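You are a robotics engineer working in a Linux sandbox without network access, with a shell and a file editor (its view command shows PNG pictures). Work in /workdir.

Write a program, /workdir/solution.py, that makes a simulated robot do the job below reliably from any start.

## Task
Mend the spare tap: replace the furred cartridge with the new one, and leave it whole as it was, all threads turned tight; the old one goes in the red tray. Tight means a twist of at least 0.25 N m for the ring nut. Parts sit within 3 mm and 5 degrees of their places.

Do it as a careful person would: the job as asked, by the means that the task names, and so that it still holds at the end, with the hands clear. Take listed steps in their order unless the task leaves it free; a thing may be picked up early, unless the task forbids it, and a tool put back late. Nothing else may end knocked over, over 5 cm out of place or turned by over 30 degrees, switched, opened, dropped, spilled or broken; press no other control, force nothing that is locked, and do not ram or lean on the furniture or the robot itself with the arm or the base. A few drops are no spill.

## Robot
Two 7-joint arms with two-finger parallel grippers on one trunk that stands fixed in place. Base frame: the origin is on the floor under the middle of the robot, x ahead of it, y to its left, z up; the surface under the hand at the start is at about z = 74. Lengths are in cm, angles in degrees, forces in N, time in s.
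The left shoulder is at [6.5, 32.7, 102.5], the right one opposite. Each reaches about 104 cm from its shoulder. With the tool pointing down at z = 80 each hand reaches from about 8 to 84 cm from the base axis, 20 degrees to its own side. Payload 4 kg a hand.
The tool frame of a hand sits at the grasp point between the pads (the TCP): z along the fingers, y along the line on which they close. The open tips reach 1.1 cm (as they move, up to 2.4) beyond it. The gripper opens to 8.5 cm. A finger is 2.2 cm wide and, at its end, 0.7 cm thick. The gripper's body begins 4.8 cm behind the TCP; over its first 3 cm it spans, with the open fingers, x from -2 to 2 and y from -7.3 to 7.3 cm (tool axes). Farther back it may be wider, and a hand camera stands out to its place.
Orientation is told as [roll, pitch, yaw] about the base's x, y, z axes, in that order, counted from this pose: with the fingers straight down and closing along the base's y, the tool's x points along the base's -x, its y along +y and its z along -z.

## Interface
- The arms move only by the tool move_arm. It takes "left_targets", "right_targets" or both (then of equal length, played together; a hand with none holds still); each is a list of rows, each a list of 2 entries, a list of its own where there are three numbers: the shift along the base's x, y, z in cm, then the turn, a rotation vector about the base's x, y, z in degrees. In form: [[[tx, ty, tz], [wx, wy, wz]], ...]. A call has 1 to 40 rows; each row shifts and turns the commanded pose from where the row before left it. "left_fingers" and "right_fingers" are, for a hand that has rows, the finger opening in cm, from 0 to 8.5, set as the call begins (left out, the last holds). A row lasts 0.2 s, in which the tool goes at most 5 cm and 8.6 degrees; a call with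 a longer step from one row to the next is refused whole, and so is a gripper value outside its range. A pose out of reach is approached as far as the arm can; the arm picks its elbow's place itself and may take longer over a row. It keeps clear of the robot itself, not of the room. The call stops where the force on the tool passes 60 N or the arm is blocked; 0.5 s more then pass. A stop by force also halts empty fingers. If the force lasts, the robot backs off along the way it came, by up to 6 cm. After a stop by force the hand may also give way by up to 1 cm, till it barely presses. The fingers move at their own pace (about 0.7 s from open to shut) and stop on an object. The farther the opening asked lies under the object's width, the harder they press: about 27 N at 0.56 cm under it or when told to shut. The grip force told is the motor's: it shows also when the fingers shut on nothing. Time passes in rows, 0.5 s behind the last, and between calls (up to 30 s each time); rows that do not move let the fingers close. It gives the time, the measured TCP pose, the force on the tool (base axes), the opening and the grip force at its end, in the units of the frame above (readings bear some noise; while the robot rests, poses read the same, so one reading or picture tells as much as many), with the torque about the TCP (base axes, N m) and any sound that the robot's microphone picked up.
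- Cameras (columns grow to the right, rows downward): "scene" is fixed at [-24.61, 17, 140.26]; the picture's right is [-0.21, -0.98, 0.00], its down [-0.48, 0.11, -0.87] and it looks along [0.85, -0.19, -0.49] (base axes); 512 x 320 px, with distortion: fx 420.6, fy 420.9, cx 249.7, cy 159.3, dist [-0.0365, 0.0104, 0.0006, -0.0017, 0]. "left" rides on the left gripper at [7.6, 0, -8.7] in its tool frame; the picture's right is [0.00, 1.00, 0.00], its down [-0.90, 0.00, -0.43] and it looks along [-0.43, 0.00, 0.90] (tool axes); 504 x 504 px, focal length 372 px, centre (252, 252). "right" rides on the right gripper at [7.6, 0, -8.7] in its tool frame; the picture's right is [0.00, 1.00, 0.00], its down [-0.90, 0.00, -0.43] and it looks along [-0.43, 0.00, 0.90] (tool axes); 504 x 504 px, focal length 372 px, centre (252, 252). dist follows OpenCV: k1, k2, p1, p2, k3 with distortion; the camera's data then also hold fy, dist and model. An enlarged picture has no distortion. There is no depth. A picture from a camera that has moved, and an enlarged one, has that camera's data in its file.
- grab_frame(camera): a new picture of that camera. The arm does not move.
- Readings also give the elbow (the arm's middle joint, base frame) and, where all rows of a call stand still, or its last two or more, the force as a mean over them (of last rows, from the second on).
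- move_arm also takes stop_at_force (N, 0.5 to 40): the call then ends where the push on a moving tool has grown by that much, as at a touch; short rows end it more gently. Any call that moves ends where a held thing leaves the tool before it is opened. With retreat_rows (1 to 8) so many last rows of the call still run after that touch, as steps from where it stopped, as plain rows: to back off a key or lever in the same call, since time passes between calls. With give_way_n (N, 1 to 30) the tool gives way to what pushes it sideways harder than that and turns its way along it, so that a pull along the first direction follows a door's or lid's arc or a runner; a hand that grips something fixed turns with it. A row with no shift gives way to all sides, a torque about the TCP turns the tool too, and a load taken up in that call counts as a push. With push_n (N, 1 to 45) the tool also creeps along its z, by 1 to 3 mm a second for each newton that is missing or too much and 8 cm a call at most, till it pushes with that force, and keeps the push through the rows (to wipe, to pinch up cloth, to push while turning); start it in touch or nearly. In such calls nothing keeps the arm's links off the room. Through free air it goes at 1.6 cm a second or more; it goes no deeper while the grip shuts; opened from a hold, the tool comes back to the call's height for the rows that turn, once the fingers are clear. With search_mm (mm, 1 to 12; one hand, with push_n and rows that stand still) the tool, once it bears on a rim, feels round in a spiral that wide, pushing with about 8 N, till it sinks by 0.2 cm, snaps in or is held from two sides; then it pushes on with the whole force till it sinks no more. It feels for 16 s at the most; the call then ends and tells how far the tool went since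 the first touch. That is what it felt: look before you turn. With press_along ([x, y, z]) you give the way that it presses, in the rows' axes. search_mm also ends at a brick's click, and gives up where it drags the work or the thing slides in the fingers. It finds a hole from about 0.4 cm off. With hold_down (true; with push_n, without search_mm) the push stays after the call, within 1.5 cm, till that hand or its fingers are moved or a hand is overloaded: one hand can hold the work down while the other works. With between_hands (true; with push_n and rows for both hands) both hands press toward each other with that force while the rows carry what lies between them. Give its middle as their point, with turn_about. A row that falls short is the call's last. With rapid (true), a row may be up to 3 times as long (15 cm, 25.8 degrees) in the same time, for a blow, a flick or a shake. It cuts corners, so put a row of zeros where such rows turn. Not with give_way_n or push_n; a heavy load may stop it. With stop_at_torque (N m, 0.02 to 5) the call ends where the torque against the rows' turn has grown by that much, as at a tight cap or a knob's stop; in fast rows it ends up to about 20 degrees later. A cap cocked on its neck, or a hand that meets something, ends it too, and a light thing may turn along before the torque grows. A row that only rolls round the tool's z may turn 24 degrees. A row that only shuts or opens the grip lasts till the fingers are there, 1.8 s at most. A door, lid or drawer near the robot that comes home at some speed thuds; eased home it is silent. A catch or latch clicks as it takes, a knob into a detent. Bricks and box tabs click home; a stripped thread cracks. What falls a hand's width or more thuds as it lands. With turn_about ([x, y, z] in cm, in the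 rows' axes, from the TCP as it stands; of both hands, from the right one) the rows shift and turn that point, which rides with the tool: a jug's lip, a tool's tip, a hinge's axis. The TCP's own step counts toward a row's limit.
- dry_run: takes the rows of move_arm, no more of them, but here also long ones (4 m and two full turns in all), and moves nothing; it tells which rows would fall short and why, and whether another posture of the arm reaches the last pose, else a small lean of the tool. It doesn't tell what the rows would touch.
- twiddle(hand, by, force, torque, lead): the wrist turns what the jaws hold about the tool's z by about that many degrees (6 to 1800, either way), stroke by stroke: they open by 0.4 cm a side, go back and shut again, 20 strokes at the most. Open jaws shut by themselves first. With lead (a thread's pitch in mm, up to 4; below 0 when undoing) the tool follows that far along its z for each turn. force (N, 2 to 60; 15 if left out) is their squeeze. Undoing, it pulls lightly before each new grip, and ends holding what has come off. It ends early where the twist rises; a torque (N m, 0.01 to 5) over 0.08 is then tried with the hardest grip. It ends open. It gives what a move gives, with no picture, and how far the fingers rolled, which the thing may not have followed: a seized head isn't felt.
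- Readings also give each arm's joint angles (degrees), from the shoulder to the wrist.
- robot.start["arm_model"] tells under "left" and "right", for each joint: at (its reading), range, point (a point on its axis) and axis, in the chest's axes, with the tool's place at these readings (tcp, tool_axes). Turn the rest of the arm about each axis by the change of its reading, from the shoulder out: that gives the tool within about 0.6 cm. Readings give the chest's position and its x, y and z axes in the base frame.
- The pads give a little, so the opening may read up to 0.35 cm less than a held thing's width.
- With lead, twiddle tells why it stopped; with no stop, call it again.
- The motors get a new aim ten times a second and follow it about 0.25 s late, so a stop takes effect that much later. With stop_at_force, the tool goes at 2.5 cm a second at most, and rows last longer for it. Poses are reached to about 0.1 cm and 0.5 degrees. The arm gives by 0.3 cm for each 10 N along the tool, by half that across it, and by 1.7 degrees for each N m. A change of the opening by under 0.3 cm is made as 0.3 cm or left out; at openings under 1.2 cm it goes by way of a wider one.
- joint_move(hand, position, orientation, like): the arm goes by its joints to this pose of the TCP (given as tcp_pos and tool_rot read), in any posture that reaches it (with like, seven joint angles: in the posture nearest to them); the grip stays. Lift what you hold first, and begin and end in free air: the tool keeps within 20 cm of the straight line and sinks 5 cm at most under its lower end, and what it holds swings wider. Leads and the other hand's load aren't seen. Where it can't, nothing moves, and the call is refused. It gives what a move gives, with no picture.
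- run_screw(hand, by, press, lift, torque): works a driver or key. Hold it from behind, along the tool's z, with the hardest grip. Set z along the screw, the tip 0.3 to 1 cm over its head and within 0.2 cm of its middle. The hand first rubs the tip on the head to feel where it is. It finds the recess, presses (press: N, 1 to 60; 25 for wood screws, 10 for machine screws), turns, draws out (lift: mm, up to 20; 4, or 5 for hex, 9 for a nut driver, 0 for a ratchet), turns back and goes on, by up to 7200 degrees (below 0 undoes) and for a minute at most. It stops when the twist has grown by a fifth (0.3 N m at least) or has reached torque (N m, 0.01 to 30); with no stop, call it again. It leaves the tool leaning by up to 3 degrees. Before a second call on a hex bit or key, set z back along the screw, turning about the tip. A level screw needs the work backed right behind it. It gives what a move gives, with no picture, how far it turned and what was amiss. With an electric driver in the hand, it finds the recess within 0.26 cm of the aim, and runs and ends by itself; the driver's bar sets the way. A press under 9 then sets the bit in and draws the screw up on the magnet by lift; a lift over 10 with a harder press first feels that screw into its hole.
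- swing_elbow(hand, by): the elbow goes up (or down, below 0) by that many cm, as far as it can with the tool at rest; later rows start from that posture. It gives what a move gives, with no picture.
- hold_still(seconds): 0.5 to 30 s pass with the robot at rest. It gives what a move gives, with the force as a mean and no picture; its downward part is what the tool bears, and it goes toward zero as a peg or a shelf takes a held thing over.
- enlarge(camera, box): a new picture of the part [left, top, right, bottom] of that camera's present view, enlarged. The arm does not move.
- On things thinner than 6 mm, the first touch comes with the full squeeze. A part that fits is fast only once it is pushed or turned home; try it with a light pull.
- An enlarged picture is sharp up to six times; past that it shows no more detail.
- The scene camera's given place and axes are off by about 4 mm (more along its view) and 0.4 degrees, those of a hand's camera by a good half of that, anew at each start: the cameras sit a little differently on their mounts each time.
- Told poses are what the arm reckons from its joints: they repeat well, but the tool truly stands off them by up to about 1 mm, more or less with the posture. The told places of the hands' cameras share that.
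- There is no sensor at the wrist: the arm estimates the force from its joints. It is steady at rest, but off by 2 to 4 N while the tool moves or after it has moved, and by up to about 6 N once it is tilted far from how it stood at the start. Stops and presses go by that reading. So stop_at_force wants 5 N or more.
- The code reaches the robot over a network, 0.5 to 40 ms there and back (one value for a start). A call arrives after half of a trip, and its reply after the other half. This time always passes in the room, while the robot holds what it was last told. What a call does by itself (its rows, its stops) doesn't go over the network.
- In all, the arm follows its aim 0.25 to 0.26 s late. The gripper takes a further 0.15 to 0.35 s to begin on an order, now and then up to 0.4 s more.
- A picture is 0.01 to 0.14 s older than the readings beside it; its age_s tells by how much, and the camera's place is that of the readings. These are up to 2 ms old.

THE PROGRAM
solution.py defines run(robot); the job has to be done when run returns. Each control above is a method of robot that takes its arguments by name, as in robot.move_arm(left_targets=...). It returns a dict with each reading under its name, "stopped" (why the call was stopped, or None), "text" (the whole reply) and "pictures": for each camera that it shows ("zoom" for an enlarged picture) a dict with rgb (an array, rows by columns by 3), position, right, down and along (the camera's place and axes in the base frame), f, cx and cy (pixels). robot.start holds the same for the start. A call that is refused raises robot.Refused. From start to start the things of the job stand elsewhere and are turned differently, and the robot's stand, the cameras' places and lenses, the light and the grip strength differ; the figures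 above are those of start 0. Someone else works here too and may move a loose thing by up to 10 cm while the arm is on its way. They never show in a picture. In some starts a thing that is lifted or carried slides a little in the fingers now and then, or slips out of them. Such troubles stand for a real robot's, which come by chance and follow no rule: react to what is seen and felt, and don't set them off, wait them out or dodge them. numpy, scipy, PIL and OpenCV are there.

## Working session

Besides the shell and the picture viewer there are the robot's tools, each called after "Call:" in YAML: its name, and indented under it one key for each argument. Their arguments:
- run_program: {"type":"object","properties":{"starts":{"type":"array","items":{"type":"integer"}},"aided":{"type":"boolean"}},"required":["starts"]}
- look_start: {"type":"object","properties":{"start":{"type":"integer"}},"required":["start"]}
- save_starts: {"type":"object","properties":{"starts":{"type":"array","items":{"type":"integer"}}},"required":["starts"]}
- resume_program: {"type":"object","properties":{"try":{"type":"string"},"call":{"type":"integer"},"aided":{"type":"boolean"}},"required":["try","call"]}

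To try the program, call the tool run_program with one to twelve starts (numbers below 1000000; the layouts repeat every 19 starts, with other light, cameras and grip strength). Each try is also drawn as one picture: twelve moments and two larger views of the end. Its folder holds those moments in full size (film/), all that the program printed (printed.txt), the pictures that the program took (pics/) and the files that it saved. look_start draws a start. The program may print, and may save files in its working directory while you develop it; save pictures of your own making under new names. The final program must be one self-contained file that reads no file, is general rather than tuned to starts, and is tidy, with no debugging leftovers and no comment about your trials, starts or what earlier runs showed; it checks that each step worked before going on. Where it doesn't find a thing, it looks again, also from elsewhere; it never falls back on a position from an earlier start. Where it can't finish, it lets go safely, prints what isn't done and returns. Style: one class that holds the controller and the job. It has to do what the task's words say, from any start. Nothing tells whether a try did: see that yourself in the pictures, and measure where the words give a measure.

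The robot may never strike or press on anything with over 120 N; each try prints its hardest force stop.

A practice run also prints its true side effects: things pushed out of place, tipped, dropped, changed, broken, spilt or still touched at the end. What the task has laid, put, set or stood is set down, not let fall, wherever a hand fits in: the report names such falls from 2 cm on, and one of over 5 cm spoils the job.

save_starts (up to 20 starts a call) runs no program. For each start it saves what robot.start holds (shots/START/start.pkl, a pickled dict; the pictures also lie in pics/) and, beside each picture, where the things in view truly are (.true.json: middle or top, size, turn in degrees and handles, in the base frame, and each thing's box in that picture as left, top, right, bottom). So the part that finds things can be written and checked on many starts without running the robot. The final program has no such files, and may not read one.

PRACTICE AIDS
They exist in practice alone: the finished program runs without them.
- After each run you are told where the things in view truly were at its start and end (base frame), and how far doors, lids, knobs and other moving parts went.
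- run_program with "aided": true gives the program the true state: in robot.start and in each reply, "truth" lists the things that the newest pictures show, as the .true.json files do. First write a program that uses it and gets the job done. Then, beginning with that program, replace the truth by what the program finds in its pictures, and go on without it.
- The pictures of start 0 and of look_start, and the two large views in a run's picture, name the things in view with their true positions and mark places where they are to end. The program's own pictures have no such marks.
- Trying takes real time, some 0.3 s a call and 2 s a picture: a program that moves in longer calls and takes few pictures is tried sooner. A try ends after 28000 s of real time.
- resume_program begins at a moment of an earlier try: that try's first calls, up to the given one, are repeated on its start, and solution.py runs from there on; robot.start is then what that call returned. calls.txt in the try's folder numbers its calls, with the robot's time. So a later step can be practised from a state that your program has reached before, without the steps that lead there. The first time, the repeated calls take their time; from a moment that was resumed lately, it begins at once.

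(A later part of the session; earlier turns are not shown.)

View /workdir/tmp/a.png

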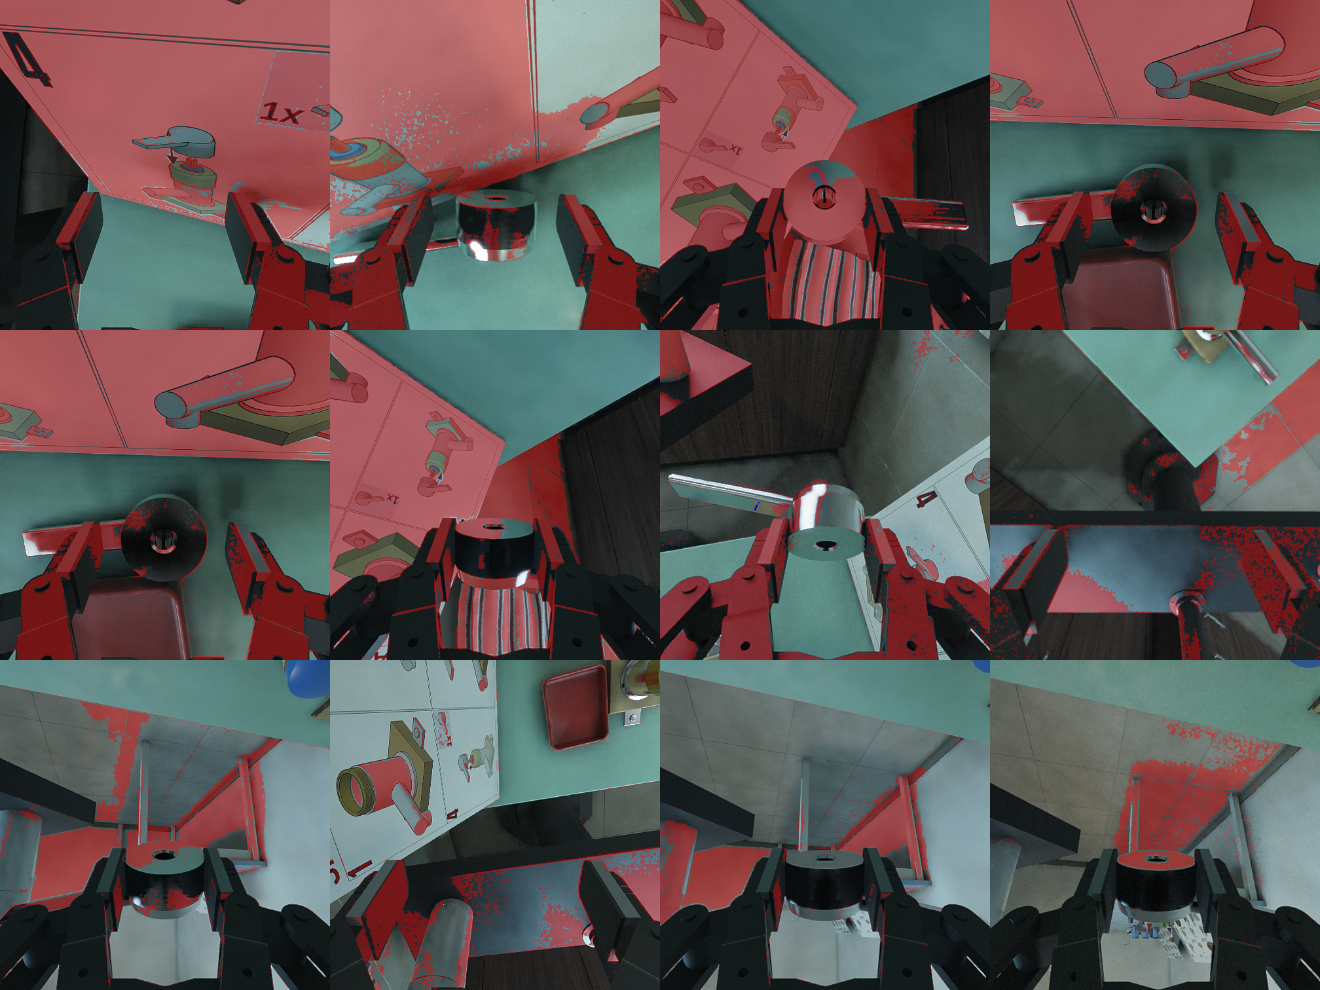

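```bash
cd /workdir && cat dev/build.sh && cat dev/wrap.py && wc -l src/*.py && cat src/a_head.py
```

```text
#!/bin/bash
cd /workdir; cat src/a_head.py src/b_find.py src/c_job.py > solution.py
python3 - "$@" <<'P'
import sys
w=open('dev/wrap.py').read()
open('solution.py','a').write(w.replace('#EXTRA',open(sys.argv[1]).read() if len(sys.argv)>1 else ''))
P
python3 -c "import solution" ; rm -rf __pycache__


# ===== development wrapper (logging only) =====
import pickle, contextlib, traceback, sys, time
np.set_printoptions(suppress=True)
TN={'lever':'tap lever','ring nut':'ring nut','old cartridge':'old cartridge','new cartridge':'new cartridge','tray':'red tray'}
MID={'lever':(3.5,0,2.05),'ring nut':(0,0,1.65),'old cartridge':(0,0,3.4),'new cartridge':(0,0,3.4),'tray':(0,0,0.4)}
class Dev(TapMender):
    def __init__(s,robot):
        s.tr={}; s.n=0; s.nl=0; s.E=[]; s.G=0; s.seen(robot.start); super().__init__(robot)
    def seen(s,r):
        for t in r.get('truth',[]):
            if t['name']=='red tray' and 'top' not in t: continue
            n=t['name']
            if 'cartridge' in n and n!='new cartridge': n='old cartridge'
            s.tr[n]=t
    def call(s,control,**k):
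        ok=super().call(control,**k); r=s.reading; s.seen(r); s.n+=1; h=s.hand
        who=[f.name for f in traceback.extract_stack()[:-1] if f.name not in('call','move','run','mend','<module>','bring','<genexpr>','look')][-2:]
        ex=[l[:150] for l in r['text'].split('\n') if not l.startswith(('t:','left_','right_','chest')) and 'joints allow' not in l and 'so far' not in l and l.strip()]
        s.E.append(r[h+'_elbow']); s.G=max(s.G,r[h+'_gripper_force'])
        if control!='grab_frame':
            print(f"{s.n:3d} {r['t']:6.1f} {'/'.join(who):24s} {h[0]}",r[h+'_tcp_pos'],r[h+'_tool_rot'],'F',r[h+'_wrist_force'],'Mz',r[h+'_moment'][2],'g',r[h+'_finger_gap'],'J',[round(x) for x in r[h+'_joint angles'][4:]],'E',[round(x) for x in r[h+'_elbow']], ('>> '+' | '.join(ex)) if ex else '')
        return ok
    def make_view(s,p,hand):
        v=super().make_view(p,hand); s.nl+=1
        who=[f.name for f in traceback.extract_stack()[:-1] if f.name not in('look','run','mend','<module>','bring','recognise')][-1]
        cv2.imwrite(f'v{s.nl:02d}.png',np.asarray(p['rgb'])[...,::-1])
        pickle.dump(dict(pic={k:x for k,x in p.items() if k!='rgb'},hand=hand,r={k:x for k,x in s.reading.items() if k not in('pictures','arm_model')},truth=dict(s.tr),places=dict(s.places),tap=s.tap,held=s.held,grip=s.grip,mount=s.mounts[hand],who=who,ground=np.packbits(s.ground)),open(f'v{s.nl:02d}.pkl','wb'))
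        print(f'    v{s.nl:02d} {who}')
        return v
    def err(s,name,pose):
        t=s.tr.get(TN[name]); c=carried(pose,MID[name]); o=f'v{s.nl} at {np.round(pose[:3,3],1)} tilt {tilt(pose):.0f}'
        if t is None: return o
        return o+f" err {np.round(c-np.array(t.get('centre',t.get('top'))),2)}"+(f" eyaw {wrapped(bearing(pose[:,0])+90-t['yaw']):.1f}" if name=='lever' else '')+(f" ttilt {t['tilt']}" if t.get('tilt') else '')
    def note(s,kind,*a):
        if kind=='grip': print('  #',kind,a[0],s.err(a[0],a[1]),np.round(a[2:],2), 'in tool %s'%np.round(carried(inverse(s.tool()),a[1][:3,3]),2))
        elif kind=='find':
            t=s.tr.get(TN[a[0]],{})
            print('  #',kind,a[0],*([None,f'v{s.nl}',t.get('centre'),t.get('tilt')] if not a[1] else [s.err(a[0],a[1].pose),'c %.2f s %.2f v %.2f'%(a[1].colour,a[1].support,a[1].sight)]))
        else: print('  #',kind,*[np.round(x,2) if isinstance(x,float) else x for x in a],*(['nut',s.tr['ring nut']['centre'][2],s.tr['ring nut']['yaw']] if kind=='stroke' and 'ring nut' in s.tr else []))
    def solve_sightings(s):
        super().solve_sightings(); m=inverse(s.told_mounts[s.hand])@s.mounts[s.hand]
        res=[np.round(carried(c@m,p)-carried(s.tap,11*Z),2).tolist() for c,p,_ in s.sightings]
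        if len(res)>2: print('  # tap',np.round(s.tap[:2,3],2),'yaws',[round(y,1) for *_,y in s.sightings],'mount',np.round(m[:3,3],2),'res',res,'true',s.tr.get('ring nut',{}).get('centre'))
Job=Dev
#EXTRA
def run(robot):
    with open('log.txt','w') as f, contextlib.redirect_stdout(f):
        d=Job(robot); t=time.process_time(); msg=''
        try: d.mend()
        except Exception as e: traceback.print_exc(file=f); msg='CRASH '+repr(e)
    log=open('log.txt').read().split('\n')
    print(msg,' '.join(l.replace('; trying again','').replace('it slipped out of the fingers','slip').split(' Not done')[0] for l in log if l.startswith(('The ','Stopped','DROP'))),d.hand,'looks',d.nl,'cpu %.0f'%(time.process_time()-t),'grip',d.G,'Ez',min(e[2] for e in d.E),'Ey',min(e[1] for e in d.E[8:]),max(e[1] for e in d.E[8:]),'LEANT'*any('leant' in l for l in log),'inserts',sum('# insert' in l for l in log),'twists',*[l.split()[2] for l in log if '# prove' in l])
  298 src/a_head.py
  193 src/b_find.py
  860 src/c_job.py
 1351 total
"""Mends the spare tap: lever off, ring nut off, old cartridge into the red tray,
new cartridge in, ring nut on and tight, lever back on as it pointed before.

Lengths are in cm and angles in degrees. A pose is a 4 x 4 matrix in the base frame. A part's
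own frame lies in the middle of its underside, with z along its axis and x along its handle.
"""
from contextlib import suppress
from itertools import product
from types import SimpleNamespace as Record

import cv2
import numpy as np
from scipy.spatial.transform import Rotation

TABLE = 74.0
X, Y, Z = np.eye(3)
SIDE = {"left": 1, "right": -1}


# ---------------------------------------------------------------- poses

def frame(position=(0, 0, 0), turn=(0, 0, 0)):
    """The pose with this position and this rotation vector."""
    pose = np.eye(4)
    pose[:3, :3] = Rotation.from_rotvec(np.array(turn, float), degrees=True).as_matrix()
    pose[:3, 3] = position
    return pose


def shifted(pose, shift):
    return frame(shift) @ pose


def carried(pose, points):
    return np.asarray(points, float) @ pose[:3, :3].T + pose[:3, 3]


def inverse(pose):
    return np.linalg.inv(pose)


def bearing(vector):
    return float(np.degrees(np.arctan2(vector[1], vector[0])))


def heading(angle):
    return np.array([np.cos(np.radians(angle)), np.sin(np.radians(angle)), 0.0])


def wrapped(angle, period=360):
    return (angle + period / 2) % period - period / 2


def apart(a, b):
    """The level distance between two points."""
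    return float(np.hypot(a[0] - b[0], a[1] - b[1]))


def tilt(poses):
    return np.degrees(np.arccos(np.clip(poses[..., 2, 2], -1, 1)))


def turn_between(a, b):
    """The rotation vector that turns pose a into pose b."""
    return Rotation.from_matrix(b[:3, :3] @ a[:3, :3].T).as_rotvec(degrees=True)


# ---------------------------------------------------------------- shapes

def shape(colour, profile=(), bars=()):
    """A turned body, given as its closed (radius, height) profile, with boxes (pose, size) on it."""
    section = np.zeros((600, 200), np.uint8)
    if profile:
        mirrored = [(-r, z) for r, z in profile]
        for half in (profile, mirrored):
            cv2.fillPoly(section, [np.round((np.array(half) + (0.2, 0.2)) * 50).astype(np.int32)], 1)
    return Record(colour=colour, profile=list(profile), bars=list(bars),
                  section=cv2.erode(section, np.ones((5, 5), np.uint8)) > 0)


CARTRIDGE = [(0, 0), (1.75, 0), (1.75, 4.03), (1.2, 4.03), (1.2, 5.0), (0.48, 5.0), (0.48, 6.76), (0, 6.76)]
SHAPES = {
    "new cartridge": shape("blue", CARTRIDGE),
    "old cartridge": shape("furred", CARTRIDGE),
    "stem": shape("brass", [(0, 5.0), (0.48, 5.0), (0.48, 6.76), (0, 6.76)]),
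    "ring nut": shape("brass", [(2.27, 0), (2.55, 0), (2.55, 2.7), (2.3, 3.35), (1.32, 3.35), (1.32, 2.82), (2.27, 2.82)]),
    "lever": shape("steel", [(0.6, 0), (2.1, 0), (2.1, 2.0), (1.96, 2.66), (0, 3.0), (0, 1.8), (0.6, 1.8)],
                   [(frame((5.3, 0, 3.05), -12 * Y), (7.6, 1.55, 0.4))]),
    "tray": shape("red", bars=[(frame((0, 0, 1.1)), (10.0, 8.5, 2.2))]),
    "base": shape("wood", bars=[(frame((0, 0, 0.6)), (8.0, 8.0, 1.2))]),
    "body": shape("steel", [(0, 1.2), (2.75, 1.2), (2.75, 1.6), (2.25, 1.6), (2.25, 7.6), (2.1, 7.6), (2.1, 8.6),
                           (1.8, 8.6), (1.8, 6.4), (0, 6.4)],
                  [(frame((6.3, 0, 5.45), -14 * Y), (9.6, 1.7, 1.7))]),
}
CORNERS = np.array(list(product((-0.5, 0.5), repeat=3)))


def ring(radius, height, count):
    angle = np.arange(count) * 2 * np.pi / count
    return np.stack([radius * np.cos(angle), radius * np.sin(angle), np.full(count, height)], 1)


def convex_pieces(form):
    """Point sets whose hulls together fill a shape."""
    bands = zip(form.profile, form.profile[1:])
    return ([np.vstack([ring(*a, 28), ring(*b, 28)]) for a, b in bands if a[1] < b[1]]
            + [carried(pose, CORNERS * size) for pose, size in form.bars])


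def outline(name):
    return np.vstack(convex_pieces(SHAPES[name]))


def inside(form, points):
    radius = np.hypot(points[..., 0], points[..., 1])
    rows = np.clip(np.round((points[..., 2] + 0.2) * 50), 0, 599).astype(int)
    within = form.section[rows, np.clip(np.round((radius + 0.2) * 50), 0, 199).astype(int)]
    for pose, size in form.bars:
        within = within | (np.abs(carried(inverse(pose), points)) < np.array(size) / 2 - 0.04).all(-1)
    return within


def edges(form, eye):
    """Points and directions along a shape's creases and along its outline as seen from eye."""
    points, directions = [], []

    def line(a, b):
        count = int(np.linalg.norm(b - a) / 0.2) + 2
        points.append(np.linspace(a, b, count))
        directions.append(np.tile((b - a) / np.linalg.norm(b - a), (count, 1)))

    for (r, z), (r_next, z_next) in zip(form.profile, form.profile[1:] + form.profile[:1]):
        if r > 0:
            points.append(ring(r, z, int(20 + 24 * r)))
            directions.append(np.cross(Z, points[-1]) / r)
        if r == r_next and z < z_next and 0 < r < np.hypot(*eye[:2]):
            for side in (-1, 1):
                rim = r * heading(bearing(eye) + side * np.degrees(np.arccos(r / np.hypot(*eye[:2]))))
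                line(rim + z * Z, rim + z_next * Z)
    for pose, size in form.bars:
        corners = carried(pose, CORNERS * size)
        for corner, bit in product(range(8), (1, 2, 4)):
            if not corner & bit:
                line(corners[corner], corners[corner | bit])
    return np.vstack(points), np.vstack(directions)


# ---------------------------------------------------------------- pictures

def project(view, points):
    local = (np.asarray(points) - view.camera[:3, 3]) @ view.camera[:3, :3]
    return view.focal * local[..., :2] / np.maximum(local[..., 2:], 1.0) + view.centre


def back_project(view, height):
    """For each pixel: the point at this height that it shows."""
    pixels = np.dstack(np.meshgrid(np.arange(view.size[1]), np.arange(view.size[0])))
    rays = np.dstack([(pixels - view.centre) / view.focal, np.ones(view.size)]) @ view.camera[:3, :3].T
    return view.camera[:3, 3] + rays * (height - view.camera[2, 3]) / np.minimum(rays[..., 2:], -0.05)


def covered(view, pieces):
    """The pixels that these convex point sets cover."""
    mask = np.zeros(view.size, np.uint8)
    for points in pieces:
        pixels = np.round(np.clip(project(view, points), -3000, 3000) * 8).astype(np.int32)
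        cv2.fillConvexPoly(mask, cv2.convexHull(pixels), 1, shift=3)
    return mask > 0


def silhouette(view, things):
    return covered(view, [carried(pose, piece) for name, pose in things for piece in convex_pieces(SHAPES[name])])


def grown(mask, pixels):
    return cv2.dilate(mask.astype(np.uint8), cv2.getStructuringElement(cv2.MORPH_ELLIPSE, (2 * pixels + 1,) * 2)) > 0


def depth_in(mask):
    """For each pixel of a mask: how far it is from the mask's border."""
    return cv2.distanceTransform(mask.astype(np.uint8), cv2.DIST_L2, 5)


def sampled(image, pixels):
    """The image's values at an array (rows, columns, 2) of places; zero outside it."""
    return cv2.remap(image, pixels.astype(np.float32), None, cv2.INTER_LINEAR, borderMode=cv2.BORDER_CONSTANT)


def edge_tensor(rgb):
    level = cv2.GaussianBlur(np.log(rgb.astype(np.float32) + 20), (0, 0), 0.9)
    across, down = (cv2.Scharr(level, -1, *order, scale=1 / 32) for order in ((1, 0), (0, 1)))
    return np.dstack([(across * across).sum(2), (across * down).sum(2), (down * down).sum(2)])


def with_sheen(green, pale, tensor):
    """Adds to the green pixels the paler ones that join them without an edge between."""
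    smooth = pale & (tensor[..., 0] + tensor[..., 2] < 0.045 ** 2)
    _, patches = cv2.connectedComponents(smooth.astype(np.uint8), connectivity=4)
    greenness = np.bincount(patches.ravel(), green.ravel()) / np.maximum(np.bincount(patches.ravel()), 1)
    return green | (smooth & (greenness[patches] > 0.3))


def colour_masks(rgb, tensor):
    """Sorts the pixels by colour, with the green of the table as the reference for the light's cast."""
    level = np.log(cv2.GaussianBlur(rgb.astype(np.float32), (0, 0), 1.0) + 8)
    red, blue = level[..., 0] - level[..., 1], level[..., 2] - level[..., 1]
    green = (red < -0.22) & (blue > -0.35) & (blue < 0.15) & (level[..., 1] > 4)
    enough = green.mean() > 0.03
    if enough:
        green &= red < np.percentile(red[green], 15) + 0.09
    red = red - (np.median(red[green]) if enough else -0.36)
    blue = blue - (np.median(blue[green]) if enough else -0.06)
    pale = (red < 0.24) & (blue > -0.2) & (blue < 0.11) & (level[..., 1] > 3.7)
    return {"table": with_sheen(pale & (red < 0.11), pale, tensor),
            "blue": (blue > 0.35) & (red < 0.15),
            "brass": (blue < -0.5) & (red < 0.8),
            "wood": (blue < -0.15) & (red > 0.25) & (red < 0.8),
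            "red": red > 0.85,
            "steel": (red > 0.11) & (red < 0.6) & (blue > -0.1) & (blue < 0.35),
            "furred": (red > 0.11) & (red < 0.6) & (blue > -0.18) & (blue < 0.1)}


def backdrop(view, free):
    """The areas, such as floor and leaflets, that are too broad to be a part and cannot bear one."""
    plain = free & ~(view.masks["table"] | view.masks["wood"] | view.masks["red"])
    radius = int(4.5 * view.focal / (view.camera[2, 3] - TABLE))
    disc = cv2.getStructuringElement(cv2.MORPH_ELLIPSE, (2 * radius + 1,) * 2).astype(np.float32)
    filled, seen = (cv2.filter2D(mask.astype(np.float32), -1, disc / disc.sum()) for mask in (plain, free))
    outside = (filled < 0.92 * seen) | (seen < 0.4)
    return plain & (depth_in(outside) < radius) & ~view.once_bare


def visible_edges(view, things, others=()):
    """The edge points of these things that the camera sees, with their normals in the picture."""
    eye = view.camera[:3, 3]
    found = [(pose, *edges(SHAPES[name], carried(inverse(pose), eye))) for name, pose in things]
    points = np.vstack([carried(pose, local) for pose, local, _ in found])
    directions = np.vstack([along @ pose[:3, :3].T for pose, _, along in found])
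    rays = (eye - points) / np.linalg.norm(eye - points, axis=1, keepdims=True)
    steps = points[:, None] + rays[:, None] * (np.linspace(0.25, 3.7, 36) ** 2)[:, None]
    pixels = project(view, points)
    seen = sampled(view.clear, pixels[None])[0] > 0.99
    for name, pose in [*things, *others]:
        seen &= ~inside(SHAPES[name], carried(inverse(pose), steps)).any(1)
    tangents = (project(view, points + 0.01 * directions) - pixels)[seen]
    normals = tangents[:, ::-1] * (1, -1) / (np.linalg.norm(tangents, axis=1, keepdims=True) + 1e-9)
    return points[seen], normals


def edge_support(view, points, normals):
    """For each row of points: how well the picture bears out edges there, from 0 to 1."""
    xx, xy, yy = np.moveaxis(sampled(view.tensor, project(view, points)), -1, 0)
    normal = xx * normals[:, 0] ** 2 + 2 * xy * normals[:, 0] * normals[:, 1] + yy * normals[:, 1] ** 2
    strength = np.sqrt(np.maximum(normal - 4 * (xx + yy - normal), 0))
    return (strength / (strength + 0.04)).mean(1)


def fit_edges(view, things, shifts, turns=(), others=(), rounds=4):
    """Moves things as one, by up to the given shifts and rotation vectors, onto the picture's edges.

    Returns the first thing's new pose and the support that the picture gives it.
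    """
    moves = np.array([[*s, 0, 0, 0] for s in shifts] + [[0, 0, 0, *t] for t in turns], float)
    support, span = 0.0, 1.0
    for _ in range(rounds):
        points, normals = visible_edges(view, things, others)
        if len(points) < 30:
            return things[0][1], 0.0
        origin = carried(things[0][1], 2 * Z)
        effects = moves[:, None, :3] + np.cross(np.radians(moves[:, None, 3:]), points - origin)
        reaches = [np.abs(((project(view, points + e) - project(view, points)) * normals).sum(1)).mean() for e in effects]
        counts = np.clip(np.ceil(np.array(reaches) * span / 1.2), 2, 0.5 * 9000 ** (1 / len(moves))).astype(int)
        amounts = span * np.array(list(product(*[np.linspace(-1, 1, 2 * n + 1) for n in counts])))
        scores = np.concatenate([edge_support(view, points + np.tensordot(part, effects, 1), normals)
                                 for part in np.array_split(amounts, len(amounts) // 1000 + 1)])
        move, support = amounts[scores.argmax()] @ moves, float(scores.max())
        change = frame(origin + move[:3], move[3:]) @ frame(-origin)
        things = [(name, change @ pose) for name, pose in things]
        span *= min(0.45, 1.6 / counts.min())
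    return things[0][1], support


def fit_freely(view, name, pose, others):
    """Fits a part that may lean any way, from coarse edges to fine. Returns its pose and support."""
    scales = [(Record(**{**vars(view), "tensor": cv2.GaussianBlur(view.tensor, (0, 0), blur)}), span)
              for blur, span in ((3.0, 1.0), (1.5, 0.4))]

    def refined(start, image, span, rounds):
        turns = start[:3, :3].T[:3 if SHAPES[name].bars else 2]
        return fit_edges(image, [(name, start)], span * (view.camera[:3, :3] * (1.0, 1.0, 1.5)).T, 16 * span * turns, others, rounds)

    trials = []
    for lean in [0 * X] + [28 * heading(angle) for angle in range(0, 360, 60)]:
        trial = pose @ frame(2 * Z, lean) @ frame(-2 * Z)
        for image, span in scales:
            trial, _ = refined(trial, image, span, 1)
        trials.append(refined(trial, view, 0.2, 1))
    return refined(max(trials, key=lambda trial: trial[1])[0], view, 0.25, 3)
```

```bash
cd /workdir && cat src/b_find.py
```

```text
# ---------------------------------------------------------------- finding things

def top_view(x, y, rows, columns):
    """A view straight down on a patch of the table, at four pixels to the centimetre."""
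    return Record(camera=frame((x, y, TABLE + 1e4), 180 * X), focal=4e4, size=(rows, columns),
                  centre=np.array([columns // 2, rows // 2]))


PLAN = top_view(55, 0, 400, 360)
STAMP = top_view(0, 0, 91, 91)
GRID = np.dstack([*np.meshgrid(55 + (np.arange(360) - 180) / 4, (200 - np.arange(400)) / 4), np.zeros((400, 360))])
UPRIGHT = frame(TABLE * Z)
PALM = CORNERS * (3.0, 8.0, 1.0) - 5.7 * Z


def rectified(view, image, height):
    """The picture laid out on the plan, as if all that it shows were at this height."""
    return sampled(image.astype(np.float32), project(view, GRID + height * Z))


def finger_pieces(gap):
    """Convex point sets in the tool's frame that hold the fingers and the palm."""
    tip, inner = 2.45 - 1.35 * (gap / 8.5) ** 2.8, gap / 2
    levels = [[(1.1, inner, inner + 0.7, tip), (1.1, inner, inner + 0.7, tip - 3.8)],
              [(0.7, inner + 0.5, inner + 1.2, tip - 1.5), (1.0, inner + 0.5, inner + 1.9, tip - 4.2)],
              [(1.2, inner + 0.2, inner + 2.2, tip - 4.8), (1.7, 1.0, 6.4 + gap / 10, -5.5)]]
    fingers = [np.array([(x * half, side * y, z) for half, *across, z in piece for y in across for x in (-1, 1)])
               for piece in levels for side in (-1, 1)]
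    return fingers + [PALM]


def share(mask, region):
    return float(mask[region].mean()) if region.any() else 0.0


def resting(name, *turns):
    """A part turned by these rotation vectors, one after the other, with its lowest point on the table."""
    pose = np.eye(4)
    for turn in turns:
        pose = frame(turn=turn) @ pose
    return shifted(pose, (TABLE - carried(pose, outline(name))[:, 2].min()) * Z)


RESTS = {"tray": [UPRIGHT],
         "lever": [UPRIGHT, resting("lever", 187 * Y),
                   *[resting("lever", -spin * side * Z, lean * side * X) for spin, lean in ((8, 90), (25, 56)) for side in (-1, 1)]],
         "ring nut": [UPRIGHT, resting("ring nut", 90 * Y), resting("ring nut", 180 * Y)],
         "old cartridge": [UPRIGHT, resting("old cartridge", 90 * Y)],
         "new cartridge": [UPRIGHT, resting("new cartridge", 90 * Y)]}


def rated(view, name, pose, support, others):
    """A fitted pose with how well the colours in and around its outline agree, and how much is in sight."""
    whole, raised = silhouette(view, [(name, pose)]), pose[2, 3] > TABLE + 5
    free = (view.clear > 0) & ~silhouette(view, [other for other in others if other[0] != "base" and not raised])
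    body, around = whole & free, grown(whole, 9) & ~grown(whole, 3) & free
    coloured = view.masks[SHAPES[name].colour]
    colour = -0.7 * share(coloured, around)
    if name.endswith("cartridge"):
        stem = silhouette(view, [("stem", pose)]) & free
        body &= ~stem
        colour -= max(0.0, 0.4 - share(view.masks["brass"] | view.masks["wood"], stem)) * (stem.sum() > 150)
    colour += share(coloured, body) - (name == "lever") * share(view.masks["brass"], body)
    points = carried(pose, outline(name))
    pixels = project(view, points)
    sight = share(free, whole) * np.mean((pixels >= 0).all(1) & (pixels < view.size[::-1]).all(1))
    bare = view.masks["table"] | view.masks["red"]
    newcomer = share(view.once_bare, body) > 0.7 and share(bare, around) > 0.6 and share(bare | view.backdrop, around) > 0.9
    alone = sight > 0.7 and (newcomer or share(bare, around) > 0.8 and colour > 0.45)
    if raised:
        credible = support > 0.42 and pose[2, 3] > TABLE + SEAT[name] - 0.6
    else:
        clashes = any(inside(SHAPES[other], carried(inverse(place), points)).mean() > 0.08 for other, place in others)
        credible = support > (0.6 if clashes else 0.36 if alone else 0.53)
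    return Record(pose=pose, support=support, colour=colour, sight=sight, alone=alone, credible=credible,
                  score=colour + 3 * support + 0.3 * newcomer)


def is_round(name, pose):
    """Whether a thing in this pose looks the same however it is turned on the table."""
    return not SHAPES[name].bars and abs(pose[2, 2]) > 0.99


def match(view, name, pose, others):
    """Fits and rates a loose thing near this pose, keeping its height and lean."""
    turns = [] if is_round(name, pose) else [9 * Z]
    return rated(view, name, *fit_edges(view, [(name, pose)], [1.1 * X, 1.1 * Y], turns, others), others)


def proposals(view, name, rest, free):
    """The poses where the outline of a thing resting so stands out best in its colour."""
    height = np.median(carried(rest, outline(name))[:, 2]) + 0.4
    mirroring = (name == "lever") & view.once_bare & grown(view.tensor[..., 0] + view.tensor[..., 2] > 0.05 ** 2, 3)
    plan = rectified(view, np.select([view.masks[SHAPES[name].colour], mirroring, ~view.backdrop], [1.0, 0.4, -1.0]) * free, height)
    yaws, layers = [0] if is_round(name, rest) else range(0, 360, 10), []
    for yaw in yaws:
        stamp = silhouette(STAMP, [(name, frame(turn=yaw * Z) @ rest)])
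        around = grown(stamp, 5) & ~grown(stamp, 2)
        layers.append(cv2.filter2D(plan, -1, (stamp / stamp.sum() - 0.6 * around / around.sum()).astype(np.float32)))
    layers, poses = np.array(layers) * view.extent, []
    peak = layers.max()
    while len(poses) < 18 and layers.max() > max(0.4, 0.8 * peak):
        layer, row, column = np.unravel_index(layers.argmax(), layers.shape)
        poses.append(frame(GRID[row, column], yaws[layer] * Z) @ rest)
        alike = np.abs(wrapped(np.array(yaws) - yaws[layer])) < 15
        layers[alike, max(row - 14, 0):row + 15, max(column - 14, 0):column + 15] = 0
    return poses


def table_matches(view, name, others):
    """Matches for a loose thing anywhere on the table, in each of its resting poses."""
    free = (view.clear > 0) & ~silhouette(view, [other for other in others if other[0] != "base"])
    return [match(view, name, pose, others) for rest in RESTS[name] for pose in proposals(view, name, rest, free)]


def is_plain(found):
    return found.credible and found.support > 0.57 and found.colour > 0.3 and found.sight > 0.6


def best_rest(view, found, others):
    """Tries the lever in each of its resting poses with the handle where this match has it, as they look much alike."""
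    eye, handle = view.camera[:3, 3], SHAPES["lever"].bars[0][0]
    seen, trials = found.pose @ handle, [found]
    for rest in RESTS["lever"]:
        pose = frame(turn=(bearing(seen[:, 0]) - bearing((rest @ handle)[:, 0])) * Z) @ rest
        point = (pose @ handle)[:3, 3]
        on_ray = eye + (seen[:3, 3] - eye) * (point[2] - eye[2]) / (seen[2, 3] - eye[2])
        trials.append(match(view, "lever", shifted(pose, on_ray - point), others))
    return max(trials, key=lambda trial: trial.support * trial.alone)


def best_match(view, name, matches, others):
    """The best credible match, or None. Unless it is plain or stands alone, the part may lean on something."""
    likely = sorted((m for m in matches if m.colour > 0.2 and m.sight > 0.35), key=lambda m: -m.score)
    if name == "lever":
        alone = [m for m in likely if m.alone]
        likely = [m for m in likely if not m.alone] + [m if is_plain(m) else best_rest(view, m, others) for m in alone[:3]]
        likely.sort(key=lambda m: -m.score)
    credible = [m for m in likely if m.credible and m.score > 1.65]
    if name != "tray" and not any(is_plain(m) or m.alone for m in credible[:1]):
        for start in [m for m in likely if m.sight > 0.6][:2]:
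            found = rated(view, name, *fit_freely(view, name, start.pose, others), others)
            lowest = carried(found.pose, outline(name))[:, 2].min()
            better = found.support > max(0.52, start.support + 0.06) and found.colour > 0.3
            if found.credible and better and lowest > TABLE - 0.6 and (tilt(found.pose) > 8 or lowest > TABLE + 5):
                found.pose = shifted(found.pose, max(0.0, TABLE - lowest) * Z)
                credible.append(found)
    return max(credible, key=lambda m: m.score, default=None)


SEAT = {"base": 0.0, "body": 0.0, "old cartridge": 6.4, "new cartridge": 6.4, "ring nut": 7.7, "lever": 11.4}
WHOLE_TAP = ["base", "body", "ring nut", "lever"]


def assembled(tap, names):
    return [(name, tap @ frame(SEAT[name] * Z)) for name in names]


def find_tap(view):
    """The pose of the whole tap in this picture, with x along its spout, or None."""
    brass = cv2.GaussianBlur(rectified(view, view.masks["brass"] * view.clear, TABLE + SEAT["ring nut"] + 2), (0, 0), 6)
    for _ in range(4):
        row, column = np.unravel_index(brass.argmax(), brass.shape)
        if brass[row, column] < 0.08:
            break
        cv2.circle(brass, (int(column), int(row)), 24, 0, -1)
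        trials = [fit_edges(view, assembled(frame(GRID[row, column], yaw * Z) @ UPRIGHT, WHOLE_TAP),
                            [2.6 * X, 2.6 * Y], rounds=1) for yaw in range(0, 360, 12)]
        tap = max(trials, key=lambda trial: trial[1])[0]
        tap, support = fit_edges(view, assembled(tap, WHOLE_TAP), [0.9 * X, 0.9 * Y], [8 * Z])
        base, body, nut, lever = assembled(tap, WHOLE_TAP)
        wood = share(view.masks["wood"], silhouette(view, [base]) & ~silhouette(view, [body, nut, lever]))
        ring_seen = share(view.masks["brass"], silhouette(view, [nut]) & ~silhouette(view, [lever]))
        if wood > 0.35 and ring_seen > 0.25 and support > 0.4:
            return tap
    return None


def tap_matches(view, name, tap, others):
    """Matches for a part on the tap's axis, seated or not."""
    seat = tap @ frame(SEAT[name] * Z)
    if not sampled(view.clear, project(view, seat[None, None, :3, 3]))[0, 0] and apart(seat[:3, 3], view.camera[:3, 3]) > 12:
        return []
    matches = []
    for yaw, lift in product(range(0, 360, 20) if name == "lever" else [0], (0.3, 1.3, 2.3)):
        pose, support = fit_edges(view, [(name, seat @ frame(lift * Z, yaw * Z))], [0.05 * X, 0.05 * Y, 0.6 * Z],
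                                  [11 * Z] * (name == "lever"), others)
        matches.append(rated(view, name, pose, support, others))
        if support > 0.55:
            break
    return matches
```

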